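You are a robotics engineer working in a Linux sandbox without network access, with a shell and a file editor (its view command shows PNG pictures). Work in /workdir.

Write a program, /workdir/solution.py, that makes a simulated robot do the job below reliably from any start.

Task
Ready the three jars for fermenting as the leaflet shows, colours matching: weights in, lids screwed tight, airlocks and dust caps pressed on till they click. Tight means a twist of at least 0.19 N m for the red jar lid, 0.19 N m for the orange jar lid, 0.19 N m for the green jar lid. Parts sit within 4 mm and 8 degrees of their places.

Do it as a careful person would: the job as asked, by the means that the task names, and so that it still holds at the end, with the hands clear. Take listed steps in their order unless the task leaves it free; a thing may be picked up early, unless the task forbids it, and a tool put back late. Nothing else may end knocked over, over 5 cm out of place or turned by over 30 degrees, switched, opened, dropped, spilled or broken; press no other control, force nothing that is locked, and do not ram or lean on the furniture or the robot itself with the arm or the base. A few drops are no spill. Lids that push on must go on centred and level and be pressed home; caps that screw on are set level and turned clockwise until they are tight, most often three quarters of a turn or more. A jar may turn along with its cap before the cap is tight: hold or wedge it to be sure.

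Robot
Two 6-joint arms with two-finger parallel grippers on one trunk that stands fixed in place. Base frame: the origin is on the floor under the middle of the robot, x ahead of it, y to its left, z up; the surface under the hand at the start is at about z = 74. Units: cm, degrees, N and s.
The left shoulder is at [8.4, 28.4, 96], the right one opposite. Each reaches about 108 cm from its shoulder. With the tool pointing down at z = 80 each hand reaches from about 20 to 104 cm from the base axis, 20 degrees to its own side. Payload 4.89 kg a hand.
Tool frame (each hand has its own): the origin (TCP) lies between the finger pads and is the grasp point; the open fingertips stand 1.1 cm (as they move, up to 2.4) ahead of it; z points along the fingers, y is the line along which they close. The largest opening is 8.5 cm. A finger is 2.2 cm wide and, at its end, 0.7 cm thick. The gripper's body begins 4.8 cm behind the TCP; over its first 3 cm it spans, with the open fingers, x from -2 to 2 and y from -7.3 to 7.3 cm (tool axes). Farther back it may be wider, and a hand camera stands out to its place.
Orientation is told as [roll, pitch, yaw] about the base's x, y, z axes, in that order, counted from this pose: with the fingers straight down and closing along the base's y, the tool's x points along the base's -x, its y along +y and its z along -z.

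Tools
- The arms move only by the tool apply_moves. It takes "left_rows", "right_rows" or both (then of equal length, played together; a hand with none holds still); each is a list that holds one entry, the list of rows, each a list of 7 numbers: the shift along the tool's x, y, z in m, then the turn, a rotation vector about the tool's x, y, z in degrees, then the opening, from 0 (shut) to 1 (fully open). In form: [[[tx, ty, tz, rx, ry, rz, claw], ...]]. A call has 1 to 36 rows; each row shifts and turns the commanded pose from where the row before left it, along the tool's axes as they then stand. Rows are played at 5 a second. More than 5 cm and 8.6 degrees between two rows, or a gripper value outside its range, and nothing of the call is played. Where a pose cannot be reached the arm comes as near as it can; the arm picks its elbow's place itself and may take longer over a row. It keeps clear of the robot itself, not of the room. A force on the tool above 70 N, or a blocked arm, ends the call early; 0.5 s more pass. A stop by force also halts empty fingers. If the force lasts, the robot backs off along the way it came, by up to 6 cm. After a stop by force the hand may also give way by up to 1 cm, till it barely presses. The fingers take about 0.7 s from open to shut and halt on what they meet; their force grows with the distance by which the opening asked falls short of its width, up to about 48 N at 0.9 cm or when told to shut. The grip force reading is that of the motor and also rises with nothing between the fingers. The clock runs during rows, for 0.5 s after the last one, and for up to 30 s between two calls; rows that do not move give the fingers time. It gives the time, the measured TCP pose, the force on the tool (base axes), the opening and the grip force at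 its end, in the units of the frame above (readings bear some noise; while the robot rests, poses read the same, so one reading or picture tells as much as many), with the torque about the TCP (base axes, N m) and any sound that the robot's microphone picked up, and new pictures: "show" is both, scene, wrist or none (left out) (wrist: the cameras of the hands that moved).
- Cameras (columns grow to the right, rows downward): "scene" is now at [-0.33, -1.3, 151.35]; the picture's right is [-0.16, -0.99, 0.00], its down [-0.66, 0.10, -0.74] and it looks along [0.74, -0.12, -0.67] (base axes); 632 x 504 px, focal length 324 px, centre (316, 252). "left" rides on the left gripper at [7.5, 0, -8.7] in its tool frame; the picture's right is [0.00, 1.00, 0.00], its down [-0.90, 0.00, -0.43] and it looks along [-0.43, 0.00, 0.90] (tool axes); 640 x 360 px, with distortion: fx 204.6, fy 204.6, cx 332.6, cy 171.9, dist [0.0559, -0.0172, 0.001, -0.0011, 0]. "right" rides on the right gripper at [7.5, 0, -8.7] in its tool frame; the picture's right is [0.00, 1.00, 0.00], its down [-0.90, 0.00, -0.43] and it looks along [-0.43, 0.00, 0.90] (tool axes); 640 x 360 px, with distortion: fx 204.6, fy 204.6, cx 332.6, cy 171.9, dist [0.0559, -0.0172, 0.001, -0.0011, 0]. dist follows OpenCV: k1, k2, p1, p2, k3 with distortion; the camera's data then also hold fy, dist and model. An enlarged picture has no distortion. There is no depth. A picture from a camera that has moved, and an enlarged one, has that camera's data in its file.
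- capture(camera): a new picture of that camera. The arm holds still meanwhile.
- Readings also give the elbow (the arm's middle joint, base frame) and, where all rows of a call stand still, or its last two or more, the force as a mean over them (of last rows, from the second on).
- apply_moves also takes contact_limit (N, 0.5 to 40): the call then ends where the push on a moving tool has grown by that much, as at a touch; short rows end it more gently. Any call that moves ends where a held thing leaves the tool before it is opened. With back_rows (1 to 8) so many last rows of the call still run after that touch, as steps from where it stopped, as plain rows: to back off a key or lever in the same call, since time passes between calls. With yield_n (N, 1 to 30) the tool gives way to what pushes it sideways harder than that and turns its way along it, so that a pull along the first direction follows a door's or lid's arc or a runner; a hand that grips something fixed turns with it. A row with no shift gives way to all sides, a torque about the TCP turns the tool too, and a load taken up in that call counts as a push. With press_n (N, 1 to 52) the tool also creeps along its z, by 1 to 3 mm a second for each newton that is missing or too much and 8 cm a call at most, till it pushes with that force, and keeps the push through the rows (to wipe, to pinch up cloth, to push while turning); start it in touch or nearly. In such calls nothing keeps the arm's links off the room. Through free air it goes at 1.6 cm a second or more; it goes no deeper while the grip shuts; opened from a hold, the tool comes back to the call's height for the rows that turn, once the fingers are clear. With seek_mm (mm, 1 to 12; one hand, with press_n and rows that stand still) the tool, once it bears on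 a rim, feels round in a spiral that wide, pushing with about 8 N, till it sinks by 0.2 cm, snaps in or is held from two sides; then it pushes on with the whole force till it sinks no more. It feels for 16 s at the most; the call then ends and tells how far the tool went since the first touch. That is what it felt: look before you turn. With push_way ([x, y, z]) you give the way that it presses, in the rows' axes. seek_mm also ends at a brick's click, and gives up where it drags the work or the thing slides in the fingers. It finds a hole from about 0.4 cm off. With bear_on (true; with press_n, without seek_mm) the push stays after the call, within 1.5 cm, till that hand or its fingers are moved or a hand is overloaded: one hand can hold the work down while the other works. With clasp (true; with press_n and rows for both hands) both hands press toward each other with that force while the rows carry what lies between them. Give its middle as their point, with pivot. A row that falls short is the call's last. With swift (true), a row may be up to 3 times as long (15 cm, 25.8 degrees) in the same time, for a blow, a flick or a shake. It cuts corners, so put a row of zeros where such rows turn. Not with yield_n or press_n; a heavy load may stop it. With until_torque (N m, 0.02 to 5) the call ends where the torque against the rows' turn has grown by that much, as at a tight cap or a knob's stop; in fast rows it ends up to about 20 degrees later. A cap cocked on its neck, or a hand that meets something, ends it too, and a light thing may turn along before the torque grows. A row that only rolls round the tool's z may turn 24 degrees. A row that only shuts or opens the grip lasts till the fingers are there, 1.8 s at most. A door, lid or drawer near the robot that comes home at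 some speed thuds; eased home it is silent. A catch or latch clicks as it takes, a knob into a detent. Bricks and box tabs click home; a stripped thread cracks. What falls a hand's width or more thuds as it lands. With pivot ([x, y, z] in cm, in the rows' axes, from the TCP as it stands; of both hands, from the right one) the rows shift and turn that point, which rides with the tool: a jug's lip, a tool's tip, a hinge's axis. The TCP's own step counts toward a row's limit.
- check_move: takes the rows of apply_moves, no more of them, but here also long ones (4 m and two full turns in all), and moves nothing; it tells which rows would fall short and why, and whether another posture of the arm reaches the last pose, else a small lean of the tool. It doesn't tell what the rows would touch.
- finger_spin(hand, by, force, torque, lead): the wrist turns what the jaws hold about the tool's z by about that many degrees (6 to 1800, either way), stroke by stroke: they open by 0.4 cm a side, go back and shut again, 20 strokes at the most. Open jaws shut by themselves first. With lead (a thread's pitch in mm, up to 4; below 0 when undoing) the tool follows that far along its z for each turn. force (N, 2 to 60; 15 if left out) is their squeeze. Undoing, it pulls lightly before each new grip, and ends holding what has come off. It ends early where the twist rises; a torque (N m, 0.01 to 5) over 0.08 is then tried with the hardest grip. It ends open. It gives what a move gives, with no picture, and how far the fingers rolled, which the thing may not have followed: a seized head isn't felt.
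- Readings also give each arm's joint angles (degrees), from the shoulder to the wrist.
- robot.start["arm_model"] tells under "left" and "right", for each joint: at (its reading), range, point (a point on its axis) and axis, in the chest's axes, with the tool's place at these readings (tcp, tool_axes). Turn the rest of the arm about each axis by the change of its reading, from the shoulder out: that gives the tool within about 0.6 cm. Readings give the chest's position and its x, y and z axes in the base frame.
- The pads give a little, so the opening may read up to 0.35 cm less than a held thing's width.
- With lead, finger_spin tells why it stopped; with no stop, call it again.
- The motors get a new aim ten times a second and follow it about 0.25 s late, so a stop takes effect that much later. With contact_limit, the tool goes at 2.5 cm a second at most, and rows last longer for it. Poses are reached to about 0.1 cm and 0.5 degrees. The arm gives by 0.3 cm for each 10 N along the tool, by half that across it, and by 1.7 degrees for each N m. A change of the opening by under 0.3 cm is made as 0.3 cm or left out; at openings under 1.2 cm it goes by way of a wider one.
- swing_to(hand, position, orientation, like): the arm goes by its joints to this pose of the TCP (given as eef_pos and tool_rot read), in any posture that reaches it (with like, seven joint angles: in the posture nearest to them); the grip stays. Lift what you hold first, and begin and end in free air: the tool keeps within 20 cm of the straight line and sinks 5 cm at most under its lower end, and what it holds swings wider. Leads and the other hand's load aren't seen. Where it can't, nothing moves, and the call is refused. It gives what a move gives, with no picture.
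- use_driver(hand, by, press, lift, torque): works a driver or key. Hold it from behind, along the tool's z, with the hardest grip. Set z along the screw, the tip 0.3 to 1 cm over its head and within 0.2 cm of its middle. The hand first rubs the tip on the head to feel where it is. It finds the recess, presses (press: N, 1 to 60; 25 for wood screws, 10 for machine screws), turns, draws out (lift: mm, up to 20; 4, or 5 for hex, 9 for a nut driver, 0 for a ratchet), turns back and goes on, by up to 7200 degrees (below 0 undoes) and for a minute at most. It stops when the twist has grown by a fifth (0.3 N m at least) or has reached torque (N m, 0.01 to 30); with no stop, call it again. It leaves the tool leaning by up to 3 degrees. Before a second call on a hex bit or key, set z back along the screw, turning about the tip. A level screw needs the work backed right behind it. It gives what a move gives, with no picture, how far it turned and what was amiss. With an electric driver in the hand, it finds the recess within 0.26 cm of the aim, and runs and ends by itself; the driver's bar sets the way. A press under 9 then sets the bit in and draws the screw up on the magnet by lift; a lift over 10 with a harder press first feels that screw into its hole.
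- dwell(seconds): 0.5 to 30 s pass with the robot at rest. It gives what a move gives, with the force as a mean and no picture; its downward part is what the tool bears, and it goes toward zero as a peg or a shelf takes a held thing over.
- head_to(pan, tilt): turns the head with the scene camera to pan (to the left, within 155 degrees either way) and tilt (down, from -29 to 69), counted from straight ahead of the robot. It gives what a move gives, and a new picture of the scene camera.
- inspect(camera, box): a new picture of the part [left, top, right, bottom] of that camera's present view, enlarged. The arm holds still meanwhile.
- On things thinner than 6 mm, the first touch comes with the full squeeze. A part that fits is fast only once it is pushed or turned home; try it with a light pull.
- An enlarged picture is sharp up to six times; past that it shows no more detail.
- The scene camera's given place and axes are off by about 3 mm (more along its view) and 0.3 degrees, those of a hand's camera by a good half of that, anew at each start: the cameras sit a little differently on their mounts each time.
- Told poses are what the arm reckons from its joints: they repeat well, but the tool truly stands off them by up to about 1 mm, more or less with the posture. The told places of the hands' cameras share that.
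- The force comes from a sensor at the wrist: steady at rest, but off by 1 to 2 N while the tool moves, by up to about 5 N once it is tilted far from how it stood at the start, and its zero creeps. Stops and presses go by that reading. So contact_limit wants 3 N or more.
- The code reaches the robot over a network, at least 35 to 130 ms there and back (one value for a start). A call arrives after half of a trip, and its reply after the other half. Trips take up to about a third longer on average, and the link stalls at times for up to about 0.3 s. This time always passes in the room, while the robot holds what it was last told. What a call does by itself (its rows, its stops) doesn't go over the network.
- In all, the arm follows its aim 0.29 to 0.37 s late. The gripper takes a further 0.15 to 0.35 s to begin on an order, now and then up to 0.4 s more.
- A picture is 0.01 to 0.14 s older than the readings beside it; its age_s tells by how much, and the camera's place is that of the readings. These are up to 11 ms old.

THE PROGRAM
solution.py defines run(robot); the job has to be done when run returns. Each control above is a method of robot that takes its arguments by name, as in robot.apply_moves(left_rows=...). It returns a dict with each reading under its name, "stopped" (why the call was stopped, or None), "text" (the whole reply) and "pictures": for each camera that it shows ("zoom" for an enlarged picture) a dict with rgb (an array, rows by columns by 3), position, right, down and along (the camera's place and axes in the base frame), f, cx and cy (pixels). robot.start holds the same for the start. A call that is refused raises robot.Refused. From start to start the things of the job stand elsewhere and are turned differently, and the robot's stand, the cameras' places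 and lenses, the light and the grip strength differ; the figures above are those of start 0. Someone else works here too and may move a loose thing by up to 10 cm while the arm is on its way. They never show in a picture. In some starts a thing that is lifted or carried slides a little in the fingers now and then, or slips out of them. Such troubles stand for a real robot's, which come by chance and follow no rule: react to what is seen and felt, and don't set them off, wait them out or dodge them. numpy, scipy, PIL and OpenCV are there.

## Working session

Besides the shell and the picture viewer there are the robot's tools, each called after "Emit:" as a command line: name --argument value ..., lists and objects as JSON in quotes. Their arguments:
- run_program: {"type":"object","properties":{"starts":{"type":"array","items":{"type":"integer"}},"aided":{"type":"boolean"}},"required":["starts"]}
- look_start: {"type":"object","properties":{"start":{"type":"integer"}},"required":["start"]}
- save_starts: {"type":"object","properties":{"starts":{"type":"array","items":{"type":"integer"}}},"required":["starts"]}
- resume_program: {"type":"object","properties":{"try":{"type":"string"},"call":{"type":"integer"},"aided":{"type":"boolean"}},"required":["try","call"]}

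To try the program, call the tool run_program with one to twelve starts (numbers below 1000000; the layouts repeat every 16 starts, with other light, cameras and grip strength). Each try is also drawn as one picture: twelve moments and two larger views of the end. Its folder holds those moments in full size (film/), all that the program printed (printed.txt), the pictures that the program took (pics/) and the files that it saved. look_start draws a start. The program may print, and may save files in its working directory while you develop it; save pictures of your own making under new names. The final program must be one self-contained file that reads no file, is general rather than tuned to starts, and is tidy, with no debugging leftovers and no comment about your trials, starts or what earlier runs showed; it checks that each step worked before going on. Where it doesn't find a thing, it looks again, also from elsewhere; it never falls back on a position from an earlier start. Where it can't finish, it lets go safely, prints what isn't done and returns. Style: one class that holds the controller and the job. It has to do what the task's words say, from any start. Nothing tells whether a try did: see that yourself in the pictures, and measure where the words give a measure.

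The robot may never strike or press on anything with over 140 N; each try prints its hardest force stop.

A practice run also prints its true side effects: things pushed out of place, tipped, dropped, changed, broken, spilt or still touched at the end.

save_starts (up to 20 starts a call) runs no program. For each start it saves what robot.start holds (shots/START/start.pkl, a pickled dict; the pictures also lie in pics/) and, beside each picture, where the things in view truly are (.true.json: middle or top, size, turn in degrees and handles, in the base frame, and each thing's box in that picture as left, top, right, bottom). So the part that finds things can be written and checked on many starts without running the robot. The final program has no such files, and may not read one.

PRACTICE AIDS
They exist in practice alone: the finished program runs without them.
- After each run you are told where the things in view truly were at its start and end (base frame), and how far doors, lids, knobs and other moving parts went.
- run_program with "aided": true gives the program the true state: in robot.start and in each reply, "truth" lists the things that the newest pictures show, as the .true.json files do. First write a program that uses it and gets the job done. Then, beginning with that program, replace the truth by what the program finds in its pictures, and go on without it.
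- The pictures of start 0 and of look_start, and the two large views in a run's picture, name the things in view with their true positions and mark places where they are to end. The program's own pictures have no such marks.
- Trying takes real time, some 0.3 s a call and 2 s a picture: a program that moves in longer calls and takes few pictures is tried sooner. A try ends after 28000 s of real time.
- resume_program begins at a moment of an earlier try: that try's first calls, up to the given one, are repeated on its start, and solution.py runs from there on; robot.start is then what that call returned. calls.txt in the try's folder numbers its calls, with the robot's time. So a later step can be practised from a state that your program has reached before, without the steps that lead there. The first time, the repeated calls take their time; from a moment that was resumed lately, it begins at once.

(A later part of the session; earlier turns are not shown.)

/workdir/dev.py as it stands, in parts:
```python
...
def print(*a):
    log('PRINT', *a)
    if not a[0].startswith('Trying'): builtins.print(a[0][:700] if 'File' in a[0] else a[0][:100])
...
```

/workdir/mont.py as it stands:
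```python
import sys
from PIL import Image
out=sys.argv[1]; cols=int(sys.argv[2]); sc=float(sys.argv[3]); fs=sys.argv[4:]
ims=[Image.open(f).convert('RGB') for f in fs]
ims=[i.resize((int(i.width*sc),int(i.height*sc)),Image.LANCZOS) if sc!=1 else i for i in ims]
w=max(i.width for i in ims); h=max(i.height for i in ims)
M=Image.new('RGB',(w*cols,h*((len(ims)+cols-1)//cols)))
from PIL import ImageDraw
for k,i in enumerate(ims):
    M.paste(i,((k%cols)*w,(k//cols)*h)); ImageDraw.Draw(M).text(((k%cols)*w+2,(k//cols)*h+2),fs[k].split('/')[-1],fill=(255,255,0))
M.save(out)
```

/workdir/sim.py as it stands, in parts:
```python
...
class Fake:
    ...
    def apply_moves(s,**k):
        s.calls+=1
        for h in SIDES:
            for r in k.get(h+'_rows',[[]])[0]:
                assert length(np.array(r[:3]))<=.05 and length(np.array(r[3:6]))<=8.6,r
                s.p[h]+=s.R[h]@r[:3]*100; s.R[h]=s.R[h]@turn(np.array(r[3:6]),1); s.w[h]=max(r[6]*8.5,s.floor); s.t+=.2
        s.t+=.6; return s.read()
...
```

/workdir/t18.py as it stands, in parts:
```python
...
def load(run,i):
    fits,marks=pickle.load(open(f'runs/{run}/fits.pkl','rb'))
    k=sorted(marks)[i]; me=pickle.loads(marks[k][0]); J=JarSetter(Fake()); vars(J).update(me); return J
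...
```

Emit:
run_program --starts '[184,185,186,187,188,189,190,191,192,193,194,195]' --aided false

```text
start 184: the program ran to its end; ended at 779 s after 383 calls; force stops 0; side effects: none; picture: runs/043_start184/film.png
truly, at the start (base frame, cm): jar holder middle [86.9, -3.3, 75.4], turned -88.0 degrees; radish jar middle [77.1, 2.7, 79.2], turned 2.0 degrees; pickling weight middle [88.7, 19.7, 75.1], turned -46.0 degrees; carrot jar middle [94.5, 43.0, 79.2], turned -33.0 degrees; pickling weight middle [98.4, 8.1, 75.1], turned 57.0 degrees; bean jar middle [76.3, 11.3, 79.2], turned 149.0 degrees; pickling weight middle [78.0, 32.0, 75.1], turned 21.0 degrees; red jar lid middle [91.1, -50.2, 74.9], turned -70.0 degrees; red airlock middle [97.2, -4.9, 75.6], turned 110.0 degrees; red dust cap middle [66.0, -18.3, 74.7], turned -60.0 degrees; orange jar lid middle [78.4, -27.2, 74.9], turned 51.0 degrees; orange airlock middle [99.2, -32.5, 75.6], turned 126.0 degrees; orange dust cap middle [66.7, -28.8, 74.7], turned -17.0 degrees; green jar lid middle [98.0, -19.9, 74.9], turned -117.0 degrees; green airlock middle [77.4, -16.1, 75.6], turned 67.0 degrees; green dust cap middle [69.2, -0.3, 74.7], turned 73.0 degrees
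truly, at the end (base frame, cm): jar holder middle [86.6, -4.2, 75.4], turned -89.0 degrees; radish jar middle [86.5, 4.3, 80.0], turned 6.0 degrees; pickling weight middle [86.9, -12.5, 83.5], turned -81.0 degrees; carrot jar middle [86.7, -4.0, 80.0], turned -104.0 degrees; pickling weight middle [86.7, -4.0, 83.5], turned -28.0 degrees; bean jar middle [86.9, -12.5, 80.0], turned -156.0 degrees; pickling weight middle [86.5, 4.3, 83.5], turned 39.0 degrees; red jar lid middle [86.5, 4.3, 85.0], turned -108.0 degrees; red airlock middle [86.5, 4.3, 88.5], turned -172.0 degrees; red dust cap middle [86.5, 4.3, 91.7], turned -60.0 degrees; orange jar lid middle [86.7, -4.0, 85.0], turned -155.0 degrees; orange airlock middle [86.7, -4.0, 88.5], turned 179.0 degrees; orange dust cap middle [86.7, -4.0, 91.7], turned -17.0 degrees; green jar lid middle [86.9, -12.5, 85.0], turned 72.0 degrees; green airlock middle [86.9, -12.5, 88.5], turned -171.0 degrees; green dust cap middle [86.9, -12.5, 91.7], turned -1.0 degrees

start 185: the program ran to its end; ended at 642 s after 341 calls; force stops 0; side effects: none; picture: runs/043_start185/film.png
truly, at the start (base frame, cm): jar holder middle [83.2, -23.9, 75.4], turned -86.0 degrees; radish jar middle [102.5, 5.3, 79.2], turned -95.0 degrees; pickling weight middle [70.2, -1.6, 75.1], turned 61.0 degrees; carrot jar middle [79.7, 9.2, 79.2], turned 86.0 degrees; pickling weight middle [70.0, -21.3, 75.1], turned -16.0 degrees; bean jar middle [92.3, -0.6, 79.2], turned -157.0 degrees; pickling weight middle [83.4, 18.0, 75.1], turned -20.0 degrees; red jar lid middle [82.6, -56.4, 74.9], turned -176.0 degrees; red airlock middle [104.5, -45.3, 75.6], turned -143.0 degrees; red dust cap middle [76.8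, -5.5, 74.7], turned -176.0 degrees; orange jar lid middle [80.3, -69.3, 74.9], turned 137.0 degrees; orange airlock middle [72.6, -34.1, 75.6], turned 95.0 degrees; orange dust cap middle [97.6, -37.5, 74.7], turned 69.0 degrees; green jar lid middle [69.9, -43.9, 74.9], turned -28.0 degrees; green airlock middle [95.1, -23.7, 75.6], turned 83.0 degrees; green dust cap middle [65.9, -28.5, 74.7], turned -177.0 degrees
truly, at the end (base frame, cm): jar holder middle [83.4, -23.9, 75.4], turned -86.0 degrees; radish jar middle [82.9, -15.2, 80.0], turned -155.0 degrees; pickling weight middle [83.6, -23.7, 83.5], turned 41.0 degrees; carrot jar middle [83.6, -23.7, 80.0], turned 66.0 degrees; pickling weight middle [84.1, -32.2, 83.5], turned -49.0 degrees; bean jar middle [84.2, -32.2, 80.0], turned 79.0 degrees; pickling weight middle [82.8, -15.2, 83.5], turned -33.0 degrees; red jar lid middle [82.9, -15.2, 85.0], turned 137.0 degrees; red airlock middle [82.9, -15.2, 88.5], turned -180.0 degrees; red dust cap middle [82.9, -15.2, 91.7], turned -147.0 degrees; orange jar lid middle [83.6, -23.7, 85.0], turned -1.0 degrees; orange airlock middle [83.6, -23.7, 88.5], turned -165.0 degrees; orange dust cap middle [83.6, -23.7, 91.7], turned 53.0 degrees; green jar lid middle [84.2, -32.2, 85.0], turned 136.0 degrees; green airlock middle [84.2, -32.2, 88.5], turned -174.0 degrees; green dust cap middle [84.2, -32.2, 91.7], turned -178.0 degrees

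start 186: the program ran to its end; ended at 757 s after 375 calls; force stops 0; side effects: none; picture: runs/043_start186/film.png
truly, at the start (base frame, cm): jar holder middle [85.6, -4.4, 75.4], turned -89.0 degrees; radish jar middle [81.5, 31.9, 79.2], turned 137.0 degrees; pickling weight middle [66.7, -1.7, 75.1], turned 55.0 degrees; carrot jar middle [70.6, 19.7, 79.2], turned 125.0 degrees; pickling weight middle [100.0, 25.3, 75.1], turned -119.0 degrees; bean jar middle [86.3, 19.6, 79.2], turned -73.0 degrees; pickling weight middle [66.4, 8.5, 75.1], turned -94.0 degrees; red jar lid middle [70.8, -48.8, 74.9], turned -91.0 degrees; red airlock middle [81.4, -26.3, 75.6], turned 110.0 degrees; red dust cap middle [66.5, -12.4, 74.7], turned -152.0 degrees; orange jar lid middle [97.6, 2.6, 74.9], turned 111.0 degrees; orange airlock middle [68.0, -31.6, 75.6], turned 170.0 degrees; orange dust cap middle [69.3, -22.7, 74.7], turned -103.0 degrees; green jar lid middle [79.1, -41.4, 74.9], turned 176.0 degrees; green airlock middle [75.8, -6.1, 75.6], turned -9.0 degrees; green dust cap middle [94.7, -17.5, 74.7], turned -133.0 degrees
truly, at the end (base frame, cm): jar holder middle [85.8, -4.4, 75.4], turned -89.0 degrees; radish jar middle [85.7, 4.2, 80.0], turned -177.0 degrees; pickling weight middle [86.3, -12.8, 83.5], turned 43.0 degrees; carrot jar middle [86.0, -4.2, 80.0], turned 48.0 degrees; pickling weight middle [86.0, -4.2, 83.5], turned 165.0 degrees; bean jar middle [86.1, -12.7, 80.0], turned -71.0 degrees; pickling weight middle [85.7, 4.1, 83.5], turned -34.0 degrees; red jar lid middle [85.7, 4.2, 85.0], turned -151.0 degrees; red airlock middle [85.7, 4.2, 88.5], turned 180.0 degrees; red dust cap middle [85.7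, 4.2, 91.7], turned -47.0 degrees; orange jar lid middle [86.0, -4.2, 85.0], turned 95.0 degrees; orange airlock middle [86.0, -4.2, 88.5], turned -180.0 degrees; orange dust cap middle [86.0, -4.2, 91.7], turned 153.0 degrees; green jar lid middle [86.1, -12.7, 85.0], turned 35.0 degrees; green airlock middle [86.1, -12.7, 88.5], turned 170.0 degrees; green dust cap middle [86.1, -12.7, 91.7], turned -163.0 degrees

start 187: the program ran to its end; ended at 671 s after 328 calls; force stops 0; side effects: none; picture: runs/043_start187/film.png
truly, at the start (base frame, cm): jar holder middle [89.7, -0.7, 75.4], turned -129.0 degrees; radish jar middle [66.7, 18.2, 79.2], turned -73.0 degrees; pickling weight middle [72.2, 7.1, 75.1], turned -92.0 degrees; carrot jar middle [74.8, 36.8, 79.2], turned -101.0 degrees; pickling weight middle [82.9, 24.2, 75.1], turned 2.0 degrees; bean jar middle [96.4, 26.1, 79.2], turned -108.0 degrees; pickling weight middle [94.3, 43.2, 75.1], turned 22.0 degrees; red jar lid middle [79.7, -27.9, 74.9], turned -114.0 degrees; red airlock middle [72.3, -44.5, 75.6], turned 75.0 degrees; red dust cap middle [80.9, 16.9, 74.7], turned -87.0 degrees; orange jar lid middle [103.4, -35.8, 74.9], turned -120.0 degrees; orange airlock middle [92.3, -32.2, 78.1], turned -85.0 degrees; orange dust cap middle [80.1, -40.9, 74.7], turned 157.0 degrees; green jar lid middle [72.0, -54.2, 74.9], turned 158.0 degrees; green airlock middle [91.1, -49.3, 75.6], turned 122.0 degrees; green dust cap middle [70.4, -19.9, 74.7], turned -39.0 degrees
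truly, at the end (base frame, cm): jar holder middle [84.4, 0.8, 75.4], turned -117.0 degrees; radish jar middle [88.4, 8.4, 80.0], turned -29.0 degrees; pickling weight middle [80.6, -6.6, 83.5], turned -100.0 degrees; carrot jar middle [84.5, 0.9, 80.0], turned -57.0 degrees; pickling weight middle [88.5, 8.4, 83.5], turned 46.0 degrees; bean jar middle [80.5, -6.6, 80.0], turned 139.0 degrees; pickling weight middle [84.6, 0.9, 83.5], turned 111.0 degrees; red jar lid middle [88.4, 8.4, 85.0], turned 11.0 degrees; red airlock middle [88.4, 8.4, 88.5], turned 150.0 degrees; red dust cap middle [88.4, 8.4, 91.7], turned -87.0 degrees; orange jar lid middle [84.5, 0.9, 85.0], turned 140.0 degrees; orange airlock middle [84.5, 0.9, 88.5], turned -85.0 degrees; orange dust cap middle [84.5, 0.9, 91.7], turned 157.0 degrees; green jar lid middle [80.5, -6.6, 85.0], turned 140.0 degrees; green airlock middle [80.5, -6.6, 88.5], turned 180.0 degrees; green dust cap middle [80.5, -6.6, 91.7], turned -39.0 degrees

start 188: the program ran to its end; ended at 715 s after 364 calls; force stops 0; side effects: none; picture: runs/043_start188/film.png
truly, at the start (base frame, cm): jar holder middle [87.0, -15.0, 75.4], turned -90.0 degrees; radish jar middle [74.1, 3.4, 79.2], turned 61.0 degrees; pickling weight middle [66.9, -5.3, 75.1], turned 100.0 degrees; carrot jar middle [85.3, 3.0, 79.2], turned 104.0 degrees; pickling weight middle [94.8, 2.9, 75.1], turned 2.0 degrees; bean jar middle [74.8, 13.1, 79.2], turned 149.0 degrees; pickling weight middle [84.1, 21.6, 75.1], turned 96.0 degrees; red jar lid middle [79.2, -44.2, 74.9], turned -110.0 degrees; red airlock middle [72.4, -32.9, 75.6], turned 178.0 degrees; red dust cap middle [98.7, -10.8, 74.7], turned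 -12.0 degrees; orange jar lid middle [74.7, -19.9, 74.9], turned 164.0 degrees; orange airlock middle [97.8, -46.9, 75.6], turned -155.0 degrees; orange dust cap middle [96.6, -22.5, 74.7], turned -65.0 degrees; green jar lid middle [66.3, -23.3, 74.9], turned -172.0 degrees; green airlock middle [69.3, -43.3, 75.6], turned -16.0 degrees; green dust cap middle [73.9, -8.1, 74.7], turned 104.0 degrees
truly, at the end (base frame, cm): jar holder middle [87.2, -15.0, 75.4], turned -90.0 degrees; radish jar middle [87.4, -6.4, 80.0], turned -19.0 degrees; pickling weight middle [87.3, -23.4, 83.5], turned 88.0 degrees; carrot jar middle [87.3, -14.8, 80.0], turned 22.0 degrees; pickling weight middle [87.5, -6.3, 83.5], turned -122.0 degrees; bean jar middle [87.3, -23.4, 80.0], turned 91.0 degrees; pickling weight middle [87.4, -14.8, 83.5], turned 75.0 degrees; red jar lid middle [87.4, -6.4, 85.0], turned -97.0 degrees; red airlock middle [87.4, -6.4, 88.5], turned -180.0 degrees; red dust cap middle [87.4, -6.4, 91.7], turned -12.0 degrees; orange jar lid middle [87.3, -14.8, 85.0], turned 99.0 degrees; orange airlock middle [87.3, -14.8, 88.5], turned 179.0 degrees; orange dust cap middle [87.3, -14.8, 91.7], turned -126.0 degrees; green jar lid middle [87.3, -23.4, 85.0], turned 47.0 degrees; green airlock middle [87.3, -23.4, 88.5], turned 179.0 degrees; green dust cap middle [87.3, -23.4, 91.7], turned 103.0 degrees

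start 189: the program ran to its end; ended at 681 s after 337 calls; force stops 0; side effects: none; picture: runs/043_start189/film.png
truly, at the start (base frame, cm): jar holder middle [87.0, -15.0, 75.4], turned -90.0 degrees; radish jar middle [94.8, 16.1, 79.2], turned 21.0 degrees; pickling weight middle [71.7, -2.9, 75.1], turned -136.0 degrees; carrot jar middle [72.3, 20.4, 79.2], turned -8.0 degrees; pickling weight middle [82.3, 5.8, 75.1], turned -87.0 degrees; bean jar middle [85.9, 14.6, 79.2], turned -124.0 degrees; pickling weight middle [74.0, 32.2, 75.1], turned 16.0 degrees; red jar lid middle [90.3, -57.1, 74.9], turned -5.0 degrees; red airlock middle [105.8, -53.9, 75.6], turned 169.0 degrees; red dust cap middle [67.7, -32.2, 74.7], turned 180.0 degrees; orange jar lid middle [75.7, -30.6, 74.9], turned 119.0 degrees; orange airlock middle [70.3, -41.0, 75.6], turned 84.0 degrees; orange dust cap middle [77.1, -16.3, 74.7], turned 75.0 degrees; green jar lid middle [82.3, -45.3, 74.9], turned -27.0 degrees; green airlock middle [96.4, -18.1, 75.6], turned -44.0 degrees; green dust cap middle [68.7, -10.9, 74.7], turned 159.0 degrees
truly, at the end (base frame, cm): jar holder middle [87.2, -15.0, 75.4], turned -90.0 degrees; radish jar middle [87.4, -6.4, 80.0], turned 42.0 degrees; pickling weight middle [87.4, -23.3, 83.5], turned -165.0 degrees; carrot jar middle [87.3, -14.9, 80.0], turned -22.0 degrees; pickling weight middle [87.4, -14.9, 83.5], turned -101.0 degrees; bean jar middle [87.3, -23.3, 80.0], turned -154.0 degrees; pickling weight middle [87.4, -6.4, 83.5], turned -142.0 degrees; red jar lid middle [87.4, -6.4, 85.0], turned 8.0 degrees; red airlock middle [87.4, -6.4, 88.5], turned -178.0 degrees; red dust cap middle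 [87.4, -6.4, 91.7], turned 180.0 degrees; orange jar lid middle [87.3, -14.9, 85.0], turned 62.0 degrees; orange airlock middle [87.3, -14.9, 88.5], turned 179.0 degrees; orange dust cap middle [87.3, -14.9, 91.7], turned 45.0 degrees; green jar lid middle [87.3, -23.3, 85.0], turned 175.0 degrees; green airlock middle [87.3, -23.3, 88.5], turned 169.0 degrees; green dust cap middle [87.3, -23.3, 91.7], turned 159.0 degrees
Trying again: the red jar is no longer where it was.

start 190: the program ran to its end; ended at 665 s after 353 calls; force stops 0; side effects: none; picture: runs/043_start190/film.png
truly, at the start (base frame, cm): jar holder middle [88.6, -24.0, 75.4], turned -89.0 degrees; radish jar middle [73.6, 10.5, 79.2], turned 37.0 degrees; pickling weight middle [97.8, -35.4, 75.1], turned -64.0 degrees; carrot jar middle [84.3, 2.6, 79.2], turned -136.0 degrees; pickling weight middle [66.9, -9.6, 75.1], turned -75.0 degrees; bean jar middle [76.7, -14.9, 79.2], turned -19.0 degrees; pickling weight middle [93.5, -2.2, 75.1], turned -93.0 degrees; red jar lid middle [67.1, -73.7, 74.9], turned 93.0 degrees; red airlock middle [82.1, -61.3, 75.6], turned -175.0 degrees; red dust cap middle [98.9, -12.0, 74.7], turned 82.0 degrees; orange jar lid middle [82.0, -52.4, 74.9], turned 109.0 degrees; orange airlock middle [67.7, -50.9, 75.6], turned 134.0 degrees; orange dust cap middle [69.4, -38.0, 74.7], turned 127.0 degrees; green jar lid middle [72.1, -63.6, 74.9], turned 1.0 degrees; green airlock middle [68.2, -23.7, 75.6], turned 170.0 degrees; green dust cap middle [68.1, -30.2, 74.7], turned 60.0 degrees
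truly, at the end (base frame, cm): jar holder middle [88.8, -24.0, 75.4], turned -90.0 degrees; radish jar middle [89.0, -15.3, 80.0], turned 5.0 degrees; carrot jar middle [89.0, -23.8, 80.0], turned -175.0 degrees; pickling weight middle [89.0, -32.4, 83.5], turned -98.0 degrees; bean jar middle [89.0, -32.3, 80.0], turned -42.0 degrees; pickling weight middle [89.1, -23.7, 83.5], turned -117.0 degrees; red jar lid middle [89.0, -15.3, 85.0], turned -65.0 degrees; red airlock middle [89.0, -15.3, 88.5], turned -180.0 degrees; red dust cap middle [89.0, -15.3, 91.7], turned -84.0 degrees; orange jar lid middle [89.0, -23.8, 85.0], turned 9.0 degrees; orange airlock middle [89.0, -23.8, 88.5], turned 179.0 degrees; orange dust cap middle [89.0, -23.8, 91.7], turned 82.0 degrees; green jar lid middle [89.0, -32.3, 85.0], turned -153.0 degrees; green airlock middle [89.0, -32.3, 88.5], turned 180.0 degrees; green dust cap middle [89.0, -32.3, 91.7], turned 104.0 degrees

start 191: the program ran to its end; ended at 790 s after 405 calls; force stops 0; side effects: none; picture: runs/043_start191/film.png
truly, at the start (base frame, cm): jar holder middle [87.0, 5.0, 75.4], turned -90.0 degrees; radish jar middle [82.5, 24.4, 79.2], turned 129.0 degrees; pickling weight middle [68.2, 33.2, 75.1], turned 17.0 degrees; carrot jar middle [92.7, 33.8, 79.2], turned -39.0 degrees; pickling weight middle [71.8, 13.1, 75.1], turned -44.0 degrees; bean jar middle [96.3, 17.6, 79.2], turned -180.0 degrees; pickling weight middle [75.4, 34.1, 75.1], turned 146.0 degrees; red jar lid middle [78.0, -27.9, 74.9], turned -27.0 degrees; red airlock middle [72.7, -15.2, 75.6], turned -124.0 degrees; red dust cap middle [71.2, 21.3, 74.7], turned 2.0 degrees; orange jar lid middle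 [78.0, -0.4, 74.9], turned -174.0 degrees; orange airlock middle [95.5, -5.9, 75.6], turned -57.0 degrees; orange dust cap middle [72.0, -36.2, 74.7], turned -141.0 degrees; green jar lid middle [68.0, -24.3, 74.9], turned 14.0 degrees; green airlock middle [79.0, -40.1, 75.6], turned -87.0 degrees; green dust cap middle [69.1, 0.7, 74.7], turned -3.0 degrees
truly, at the end (base frame, cm): jar holder middle [86.1, 5.0, 75.4], turned -90.0 degrees; radish jar middle [86.3, 13.7, 80.0], turned 117.0 degrees; pickling weight middle [86.3, 13.7, 83.5], turned 5.0 degrees; carrot jar middle [86.3, 5.1, 80.0], turned 169.0 degrees; pickling weight middle [86.3, -3.3, 83.5], turned -158.0 degrees; bean jar middle [86.3, -3.3, 80.0], turned 81.0 degrees; pickling weight middle [86.3, 5.1, 83.5], turned 161.0 degrees; red jar lid middle [86.3, 13.7, 85.0], turned 101.0 degrees; red airlock middle [86.3, 13.7, 88.5], turned 180.0 degrees; red dust cap middle [86.3, 13.7, 91.7], turned 62.0 degrees; orange jar lid middle [86.3, 5.1, 85.0], turned 147.0 degrees; orange airlock middle [86.3, 5.1, 88.5], turned 18.0 degrees; orange dust cap middle [86.3, 5.1, 91.7], turned 84.0 degrees; green jar lid middle [86.3, -3.3, 85.0], turned 174.0 degrees; green airlock middle [86.3, -3.3, 88.5], turned 180.0 degrees; green dust cap middle [86.3, -3.3, 91.7], turned -3.0 degrees
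Trying again: the orange airlock doesn't lie as the grasp was planned.

start 192: the program ran to its end; ended at 704 s after 380 calls; force stops 0; side effects: none; picture: runs/043_start192/film.png
truly, at the start (base frame, cm): jar holder middle [80.0, -9.7, 75.4], turned 6.0 degrees; radish jar middle [105.0, 14.6, 79.2], turned -58.0 degrees; pickling weight middle [70.2, 7.5, 75.1], turned -159.0 degrees; carrot jar middle [83.2, 24.8, 79.2], turned -118.0 degrees; pickling weight middle [91.8, 12.2, 75.1], turned -121.0 degrees; bean jar middle [68.3, 18.0, 79.2], turned 80.0 degrees; pickling weight middle [69.8, 31.4, 75.1], turned -76.0 degrees; red jar lid middle [71.0, -54.6, 74.9], turned 180.0 degrees; red airlock middle [74.7, -23.5, 75.6], turned 126.0 degrees; red dust cap middle [101.2, 6.1, 74.7], turned -79.0 degrees; orange jar lid middle [74.5, -42.5, 74.9], turned -17.0 degrees; orange airlock middle [89.3, -59.1, 75.6], turned -64.0 degrees; orange dust cap middle [86.6, 1.4, 74.7], turned 50.0 degrees; green jar lid middle [67.6, -33.1, 74.9], turned 126.0 degrees; green airlock middle [93.0, -22.0, 75.6], turned -109.0 degrees; green dust cap middle [76.9, -31.8, 74.7], turned -9.0 degrees
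truly, at the end (base frame, cm): jar holder middle [80.2, -9.7, 75.4], turned 6.0 degrees; radish jar middle [71.8, -10.5, 80.0], turned -88.0 degrees; pickling weight middle [71.8, -10.5, 83.5], turned 111.0 degrees; carrot jar middle [80.2, -9.6, 80.0], turned -47.0 degrees; pickling weight middle [88.7, -8.6, 83.5], turned 134.0 degrees; bean jar middle [88.8, -8.7, 80.0], turned 36.0 degrees; pickling weight middle [80.3, -9.7, 83.5], turned -140.0 degrees; red jar lid middle [71.8, -10.5, 85.0], turned 44.0 degrees; red airlock middle [71.8, -10.5, 88.5], turned 180.0 degrees; red dust cap middle [71.8, -10.5, 91.7], turned -64.0 degrees; orange jar lid middle [80.2, -9.6, 85.0], turned -121.0 degrees; orange airlock middle [80.2, -9.6, 88.5], turned -134.0 degrees; orange dust cap middle [80.2, -9.6, 91.7], turned 80.0 degrees; green jar lid middle [88.8, -8.7, 85.0], turned -90.0 degrees; green airlock middle [88.8, -8.7, 88.5], turned 179.0 degrees; green dust cap middle [88.8, -8.7, 91.7], turned -9.0 degrees

start 193: the program ran to its end; ended at 822 s after 390 calls; force stops 0; side effects: none; picture: runs/043_start193/film.png
truly, at the start (base frame, cm): jar holder middle [86.8, -10.7, 75.4], turned -92.0 degrees; radish jar middle [74.9, 28.3, 79.2], turned -21.0 degrees; pickling weight middle [80.8, 11.6, 75.1], turned 167.0 degrees; carrot jar middle [84.2, 41.2, 79.2], turned 0.0 degrees; pickling weight middle [98.1, -1.8, 75.1], turned 79.0 degrees; bean jar middle [75.5, -9.7, 79.2], turned -163.0 degrees; pickling weight middle [98.2, 6.0, 75.1], turned -2.0 degrees; red jar lid middle [98.5, -39.7, 74.9], turned -157.0 degrees; red airlock middle [73.8, -33.0, 75.6], turned -70.0 degrees; red dust cap middle [71.6, -1.2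, 74.7], turned -143.0 degrees; orange jar lid middle [99.2, -11.6, 74.9], turned -67.0 degrees; orange airlock middle [82.3, -54.2, 75.6], turned -179.0 degrees; orange dust cap middle [82.8, -37.1, 74.7], turned 63.0 degrees; green jar lid middle [68.2, -21.5, 74.9], turned -41.0 degrees; green airlock middle [75.5, -56.8, 75.6], turned -73.0 degrees; green dust cap middle [78.4, 1.4, 74.7], turned -169.0 degrees
truly, at the end (base frame, cm): jar holder middle [86.7, -4.9, 75.4], turned -86.0 degrees; radish jar middle [86.3, 3.6, 80.0], turned 38.0 degrees; pickling weight middle [86.4, 3.7, 83.5], turned -30.0 degrees; carrot jar middle [86.9, -4.7, 80.0], turned -77.0 degrees; pickling weight middle [87.4, -13.2, 83.5], turned 8.0 degrees; bean jar middle [87.4, -13.2, 80.0], turned 177.0 degrees; pickling weight middle [86.8, -4.7, 83.5], turned -94.0 degrees; red jar lid middle [86.3, 3.6, 85.0], turned 163.0 degrees; red airlock middle [86.3, 3.6, 88.5], turned 180.0 degrees; red dust cap middle [86.3, 3.6, 91.7], turned -148.0 degrees; orange jar lid middle [86.9, -4.7, 85.0], turned 56.0 degrees; orange airlock middle [86.9, -4.7, 88.5], turned -180.0 degrees; orange dust cap middle [86.9, -4.7, 91.7], turned 60.0 degrees; green jar lid middle [87.4, -13.2, 85.0], turned 172.0 degrees; green airlock middle [87.4, -13.2, 88.5], turned -164.0 degrees; green dust cap middle [87.4, -13.2, 91.7], turned -169.0 degrees
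Trying again: the third weight slipped out of the fingers.

start 194: the program ran to its end; ended at 760 s after 394 calls; force stops 0; side effects: none; picture: runs/043_start194/film.png
truly, at the start (base frame, cm): jar holder middle [86.0, -11.0, 75.4], turned -88.0 degrees; radish jar middle [90.5, 37.1, 79.2], turned -107.0 degrees; pickling weight middle [95.7, 9.6, 75.1], turned 44.0 degrees; carrot jar middle [93.0, 20.3, 79.2], turned -133.0 degrees; pickling weight middle [69.1, 13.1, 75.1], turned -27.0 degrees; bean jar middle [83.6, 21.4, 79.2], turned 116.0 degrees; pickling weight middle [71.3, 24.0, 75.1], turned 47.0 degrees; red jar lid middle [67.5, -45.0, 74.9], turned 40.0 degrees; red airlock middle [95.4, -7.1, 75.6], turned -121.0 degrees; red dust cap middle [65.6, -14.2, 74.7], turned 175.0 degrees; orange jar lid middle [80.8, -32.0, 74.9], turned -115.0 degrees; orange airlock middle [71.8, -36.0, 75.6], turned -179.0 degrees; orange dust cap middle [73.2, -11.3, 74.7], turned -173.0 degrees; green jar lid middle [86.4, -54.8, 74.9], turned -68.0 degrees; green airlock middle [99.9, -45.3, 75.6], turned 156.0 degrees; green dust cap middle [76.2, 4.0, 74.7], turned 131.0 degrees
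truly, at the end (base frame, cm): jar holder middle [80.0, -13.3, 75.4], turned -77.0 degrees; radish jar middle [78.2, -4.9, 80.0], turned -109.0 degrees; pickling weight middle [78.1, -4.9, 83.5], turned 32.0 degrees; carrot jar middle [80.1, -13.1, 80.0], turned -107.0 degrees; pickling weight middle [82.0, -21.4, 83.5], turned -35.0 degrees; bean jar middle [82.0, -21.4, 80.0], turned 90.0 degrees; pickling weight middle [80.0, -13.1, 83.5], turned 17.0 degrees; red jar lid middle [78.2, -4.9, 85.0], turned -17.0 degrees; red airlock middle [78.2, -4.9, 88.5], turned -171.0 degrees; red dust cap middle [78.2, -4.9, 91.7], turned 176.0 degrees; orange jar lid middle [80.1, -13.1, 85.0], turned 127.0 degrees; orange airlock middle [80.1, -13.1, 88.5], turned 180.0 degrees; orange dust cap middle [80.1, -13.1, 91.7], turned 170.0 degrees; green jar lid middle [82.0, -21.4, 85.0], turned 132.0 degrees; green airlock middle [82.0, -21.4, 88.5], turned -166.0 degrees; green dust cap middle [82.0, -21.4, 91.7], turned 160.0 degrees
Trying again: the seat of the orange jar isn't to be seen clearly.
Trying again: the first weight slipped out of the fingers.

start 195: the program ran to its end; ended at 636 s after 340 calls; force stops 0; side effects: none; picture: runs/043_start195/film.png
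truly, at the start (base frame, cm): jar holder middle [86.7, -19.6, 75.4], turned -85.0 degrees; radish jar middle [105.6, 12.5, 79.2], turned 159.0 degrees; pickling weight middle [65.1, -23.8, 75.1], turned 93.0 degrees; carrot jar middle [89.8, 22.4, 79.2], turned -71.0 degrees; pickling weight middle [63.8, -10.2, 75.1], turned -179.0 degrees; bean jar middle [74.2, -20.7, 79.2], turned -44.0 degrees; pickling weight middle [82.5, 7.7, 75.1], turned -165.0 degrees; red jar lid middle [82.0, -55.8, 74.9], turned -15.0 degrees; red airlock middle [73.2, -64.8, 75.6], turned -25.0 degrees; red dust cap middle [75.5, 11.4, 74.7], turned -94.0 degrees; orange jar lid middle [95.6, -68.3, 74.9], turned -22.0 degrees; orange airlock middle [80.6, -30.6, 75.6], turned -121.0 degrees; orange dust cap middle [78.1, -36.7, 74.7], turned -1.0 degrees; green jar lid middle [98.1, -40.4, 74.9], turned -171.0 degrees; green airlock middle [97.5, -27.8, 75.6], turned -78.0 degrees; green dust cap middle [65.8, -36.7, 74.7], turned 157.0 degrees
truly, at the end (base frame, cm): jar holder middle [86.9, -19.6, 75.4], turned -85.0 degrees; radish jar middle [86.3, -10.9, 80.0], turned 89.0 degrees; pickling weight middle [87.7, -27.9, 83.5], turned 21.0 degrees; carrot jar middle [87.0, -19.4, 80.0], turned 172.0 degrees; pickling weight middle [87.1, -19.5, 83.5], turned 110.0 degrees; bean jar middle [87.7, -27.9, 80.0], turned -115.0 degrees; pickling weight middle [86.4, -11.0, 83.5], turned 170.0 degrees; red jar lid middle [86.3, -10.9, 85.0], turned -65.0 degrees; red airlock middle [86.3, -10.9, 88.5], turned 179.0 degrees; red dust cap middle [86.3, -10.9, 91.7], turned -154.0 degrees; orange jar lid middle [87.0, -19.4, 85.0], turned 148.0 degrees; orange airlock middle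 [87.0, -19.4, 88.5], turned 177.0 degrees; orange dust cap middle [87.0, -19.4, 91.7], turned -1.0 degrees; green jar lid middle [87.7, -27.9, 85.0], turned -18.0 degrees; green airlock middle [87.7, -27.9, 88.5], turned 152.0 degrees; green dust cap middle [87.7, -27.9, 91.7], turned 157.0 degrees
```

```bash
cd /workdir; for n in 190 193 194; do ls runs/043_start$n/pics | grep zoom.png | head -62 | cut -c1-3 | tr '\n' ' '; echo; done; P=runs/043_start194/pics; python mont.py m1.png 6 0.36 $(ls $P/*zoom.png | sed -n 4,51p)
```

```text
001 003 006 007 008 011 014 017 023 031 034 041 047 050 053 060 066 069 072 079 085 087 091 096 103 105 109 113 120 124 129 136 138 141 146 153 156 162 169 171 174 180 185 204 206 209 214 219 237 240 243 247 252 270 272 276 280 291 298 300 304 308 
001 003 007 008 009 012 015 018 023 033 038 041 047 055 058 066 067 068 071 075 078 083 092 096 099 104 110 114 117 122 127 130 133 138 143 146 149 154 160 164 167 172 178 182 185 190 198 202 206 213 215 218 222 228 246 248 251 255 261 279 283 286 
001 003 007 008 009 012 015 018 024 033 037 043 049 054 057 063 069 073 077 083 084 086 087 089 090 093 094 096 104 105 106 108 112 116 122 125 128 133 141 144 148 154 155 156 159 163 166 170 177 180 184 188 195 198 202 209 212 215 221 226 244 246 
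```

View /workdir/m1.png

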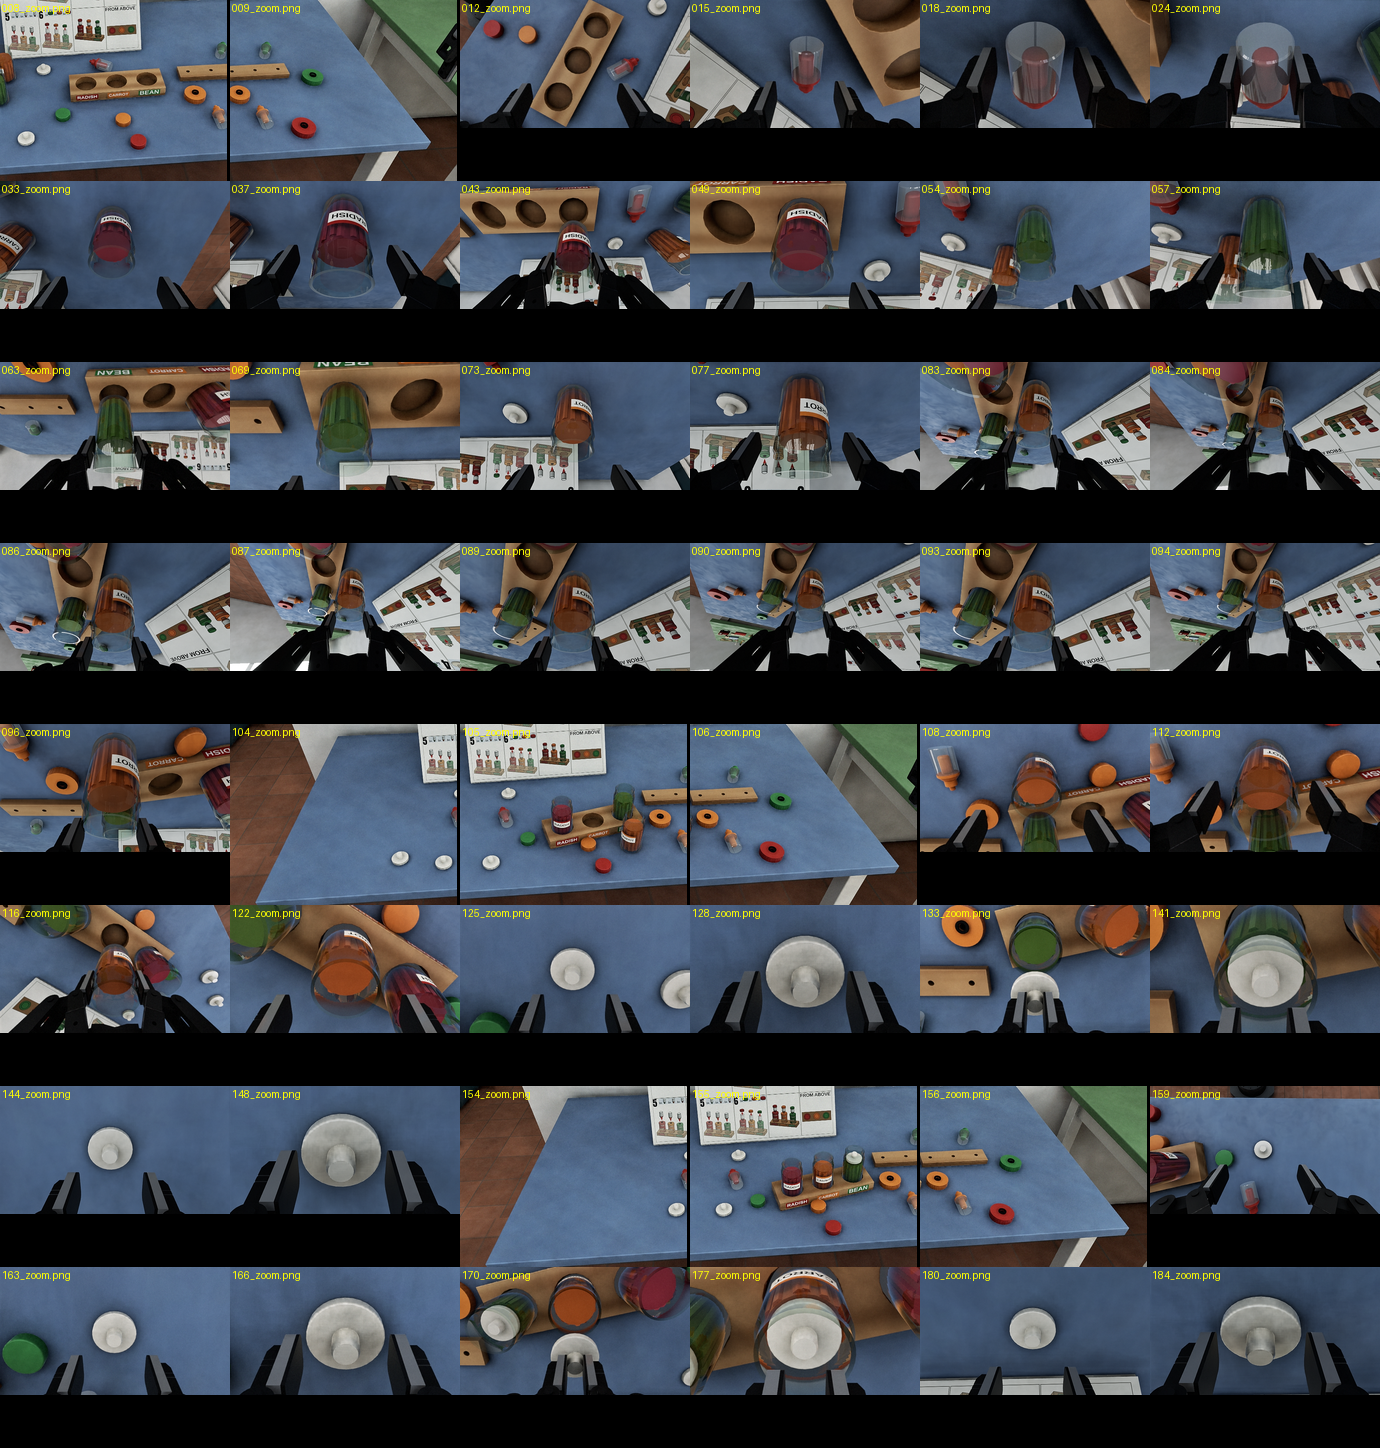

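```bash
cd /workdir && P=runs/043_start194/pics; Q=runs/043_start193/pics; R=runs/043_start190/pics; python mont.py m1.png 3 0.7 $P/083_zoom.png $P/084_zoom.png $P/087_zoom.png $Q/008_zoom.png $Q/012_zoom.png $Q/023_zoom.png $Q/033_zoom.png $Q/047_zoom.png $Q/067_zoom.png; python mont.py m2.png 3 0.55 $R/103_zoom.png $R/136_zoom.png $R/169_zoom.png; sed -n 66,84p runs/043_start194/calls.txt | tr '\n' ';'; ls runs/043_start194/film; for k in 073 077 083 086 089 093; do python -c "
import json;d=json.load(open('$P/${k}_zoom.json'));print($k if 0 else '$k',{a:d[a] for a in d if a in('position','along')})" 2>/dev/null || python -c "
import json;d=json.load(open('$P/${k}_zoom.json'));print('$k',{a:d[a] for a in d if a in('position','along')})"; done
```

```text
66 137.9 s apply_moves;67 138.0 s inspect;68 138.3 s inspect;69 140.6 s apply_moves;70 140.7 s inspect;71 141.0 s inspect;72 143.3 s apply_moves;73 143.4 s inspect;74 143.6 s inspect;75 147.7 s apply_moves;76 147.7 s inspect;77 150.1 s apply_moves;78 152.9 s apply_moves;79 154.8 s apply_moves;80 156.6 s apply_moves;81 162.1 s apply_moves;82 162.2 s inspect;83 162.2 s inspect;84 162.3 s inspect;00_0s.png
01_21s.png
02_60s.png
03_88s.png
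04_135s.png
05_171s.png
06_241s.png
07_305s.png
08_429s.png
09_537s.png
10_702s.png
11_760s.png
073 {'position': [81.88, 20.41, 91.55], 'along': [0.8238, 0.0026, -0.5669]}
077 {'position': [81.66, 20.41, 86.04], 'along': [0.8237, -0.0047, -0.5669]}
083 {'position': [80.26, -1.06, 91.12], 'along': [0.4211, -0.708, -0.567]}
086 {'position': [80.24, -1.13, 94.35], 'along': [0.4119, -0.726, -0.5507]}
089 {'position': [77.91, -2.99, 94.92], 'along': [0.5739, -0.5776, -0.5805]}
093 {'position': [77.83, -2.97, 94.91], 'along': [0.5738, -0.5776, -0.5806]}
```

View /workdir/m1.png

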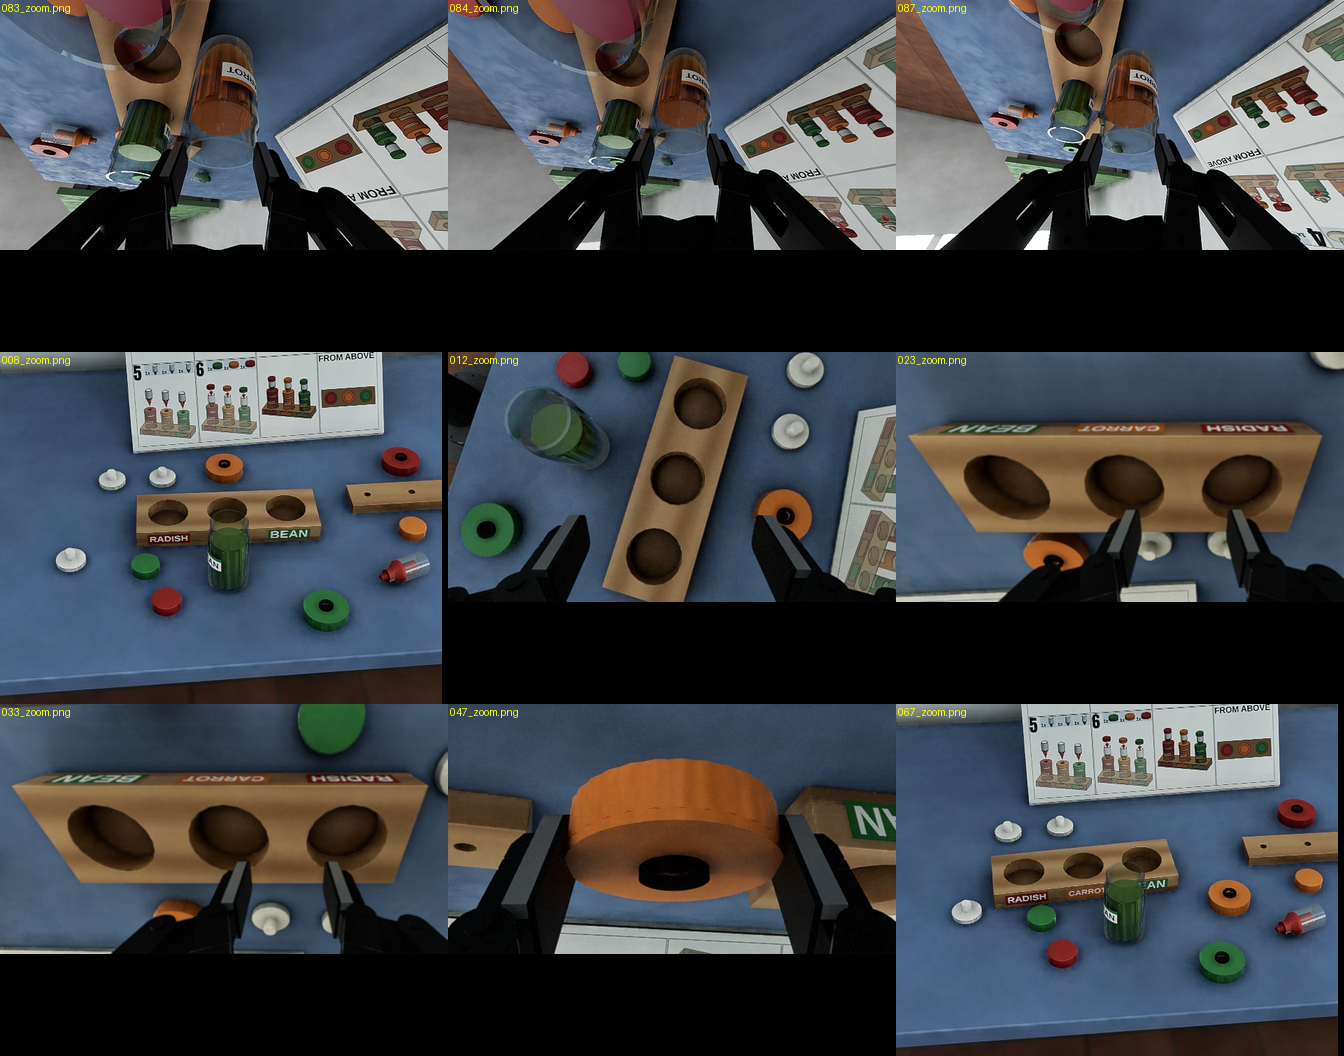

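View /workdir/m2.png

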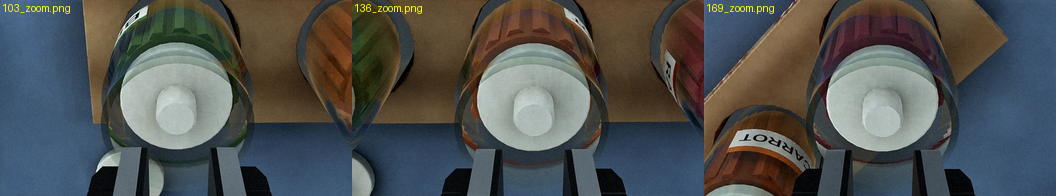

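```bash
cd /workdir; sed -n 48,66p runs/043_start194/calls.txt | tr '\n' ';'; cat > solution.py <<'E'
def run(robot):
    def show(tag):
        r = robot.capture(camera="scene")
        print(tag, [(t["name"], t["centre"], t["yaw"]) for t in r.get("truth", []) if t["name"] in ("jar holder", "carrot jar")])
    print({k: robot.start.get(k) for k in ("time_s", "left_eef_pos", "left_ft_force")})
    show("at resume")
    robot.dwell(seconds=4)
    show("after dwell")
    import numpy as np
    from scipy.spatial.transform import Rotation
    s = robot.dwell(seconds=0.5)
    rot = Rotation.from_euler("xyz", s["left_tool_rot"], degrees=True).as_matrix() @ np.diag([-1., 1, -1])
    for step, n in (((0, 0, 3), 5), ((-1, -3.5, 0), 5), ((-0.5, -3.5, 0), 4), ((0, 0, -1), 4)):
        row = [*(np.array(step) @ rot / 100).tolist(), 0, 0, 0, 0]
        s = robot.apply_moves(left_rows=[[row] * n])
        print(s["left_eef_pos"], s["left_ft_force"], s["stopped"])
        show("moved high above")
E
```

```text
48 103.0 s inspect;49 104.3 s apply_moves;50 108.5 s apply_moves;51 110.5 s apply_moves;52 112.2 s apply_moves;53 112.2 s inspect;54 117.0 s apply_moves;55 121.3 s apply_moves;56 121.4 s inspect;57 122.4 s apply_moves;58 125.3 s apply_moves;59 125.4 s inspect;60 126.5 s apply_moves;61 128.6 s apply_moves;62 131.0 s apply_moves;63 135.2 s apply_moves;64 135.3 s inspect;65 135.8 s inspect;66 137.9 s apply_moves;
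```

Emit:
resume_program --try "043_start194" --call 62 --aided true

```text
start 194: the program ran to its end; ended at 144 s after 12 calls; force stops 0; side effects: pickle jar carrot is still touched; picture: runs/044_start194/film.png
truly, at the start (base frame, cm): jar holder middle [86.0, -11.0, 75.4], turned -88.0 degrees; radish jar middle [90.5, 37.1, 79.2], turned -107.0 degrees; pickling weight middle [95.7, 9.6, 75.1], turned 44.0 degrees; carrot jar middle [93.0, 20.3, 79.2], turned -133.0 degrees; pickling weight middle [69.1, 13.1, 75.1], turned -27.0 degrees; bean jar middle [83.6, 21.4, 79.2], turned 116.0 degrees; pickling weight middle [71.3, 24.0, 75.1], turned 47.0 degrees; red jar lid middle [67.5, -45.0, 74.9], turned 40.0 degrees; red airlock middle [95.4, -7.1, 75.6], turned -121.0 degrees; red dust cap middle [65.6, -14.2, 74.7], turned 175.0 degrees; orange jar lid middle [80.8, -32.0, 74.9], turned -115.0 degrees; orange airlock middle [71.8, -36.0, 75.6], turned -179.0 degrees; orange dust cap middle [73.2, -11.3, 74.7], turned -173.0 degrees; green jar lid middle [86.4, -54.8, 74.9], turned -68.0 degrees; green airlock middle [99.9, -45.3, 75.6], turned 156.0 degrees; green dust cap middle [76.2, 4.0, 74.7], turned 131.0 degrees
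truly, at the end (base frame, cm): jar holder middle [86.0, -11.0, 75.4], turned -88.0 degrees; radish jar middle [85.8, -2.5, 80.0], turned -107.0 degrees; pickling weight middle [95.7, 9.6, 75.1], turned 44.0 degrees; carrot jar middle [85.9, -11.1, 92.2], turned -135.0 degrees; pickling weight middle [69.1, 13.1, 75.1], turned -27.0 degrees; bean jar middle [86.3, -19.5, 80.0], turned 86.0 degrees; pickling weight middle [71.3, 24.0, 75.1], turned 47.0 degrees; red jar lid middle [67.5, -45.0, 74.9], turned 40.0 degrees; red airlock middle [84.8, 10.3, 75.6], turned 105.0 degrees; red dust cap middle [65.6, -14.2, 74.7], turned 175.0 degrees; orange jar lid middle [80.8, -32.0, 74.9], turned -115.0 degrees; orange airlock middle [71.8, -36.0, 75.6], turned -179.0 degrees; orange dust cap middle [73.2, -11.3, 74.7], turned -173.0 degrees; green jar lid middle [86.4, -54.8, 74.9], turned -68.0 degrees; green airlock middle [99.9, -45.3, 75.6], turned 156.0 degrees; green dust cap middle [76.2, 4.0, 74.7], turned 131.0 degrees
{'time_s': 131.0, 'left_eef_pos': [92.67, 20.31, 87.79], 'left_ft_force': [-0.6, -0.6, -2.8]}
at resume [('jar holder', [86.0, -11.0, 75.4], -88.0), ('carrot jar', [93.0, 20.5, 81.2], -135.0)]
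after dwell [('jar holder', [86.0, -11.0, 75.4], -88.0), ('carrot jar', [93.0, 20.5, 81.2], -135.0)]
[92.57, 20.33, 102.75] [-0.3, -0.3, -2.4] None
moved high above [('jar holder', [86.0, -11.0, 75.4], -88.0), ('carrot jar', [92.8, 20.5, 96.2], -135.0)]
[87.58, 2.83, 102.74] [-0.3, 0.3, -2.6] None
moved high above [('jar holder', [86.0, -11.0, 75.4], -88.0), ('carrot jar', [87.9, 3.0, 96.2], -135.0)]
[85.51, -11.2, 102.79] [-0.5, 0.1, -2.3] None
moved high above [('jar holder', [86.0, -11.0, 75.4], -88.0), ('carrot jar', [85.8, -11.0, 96.2], -135.0)]
[85.58, -11.21, 98.78] [-0.6, -0.6, -1.6] None
moved high above [('jar holder', [86.0, -11.0, 75.4], -88.0), ('carrot jar', [85.9, -11.1, 92.2], -135.0)]
```

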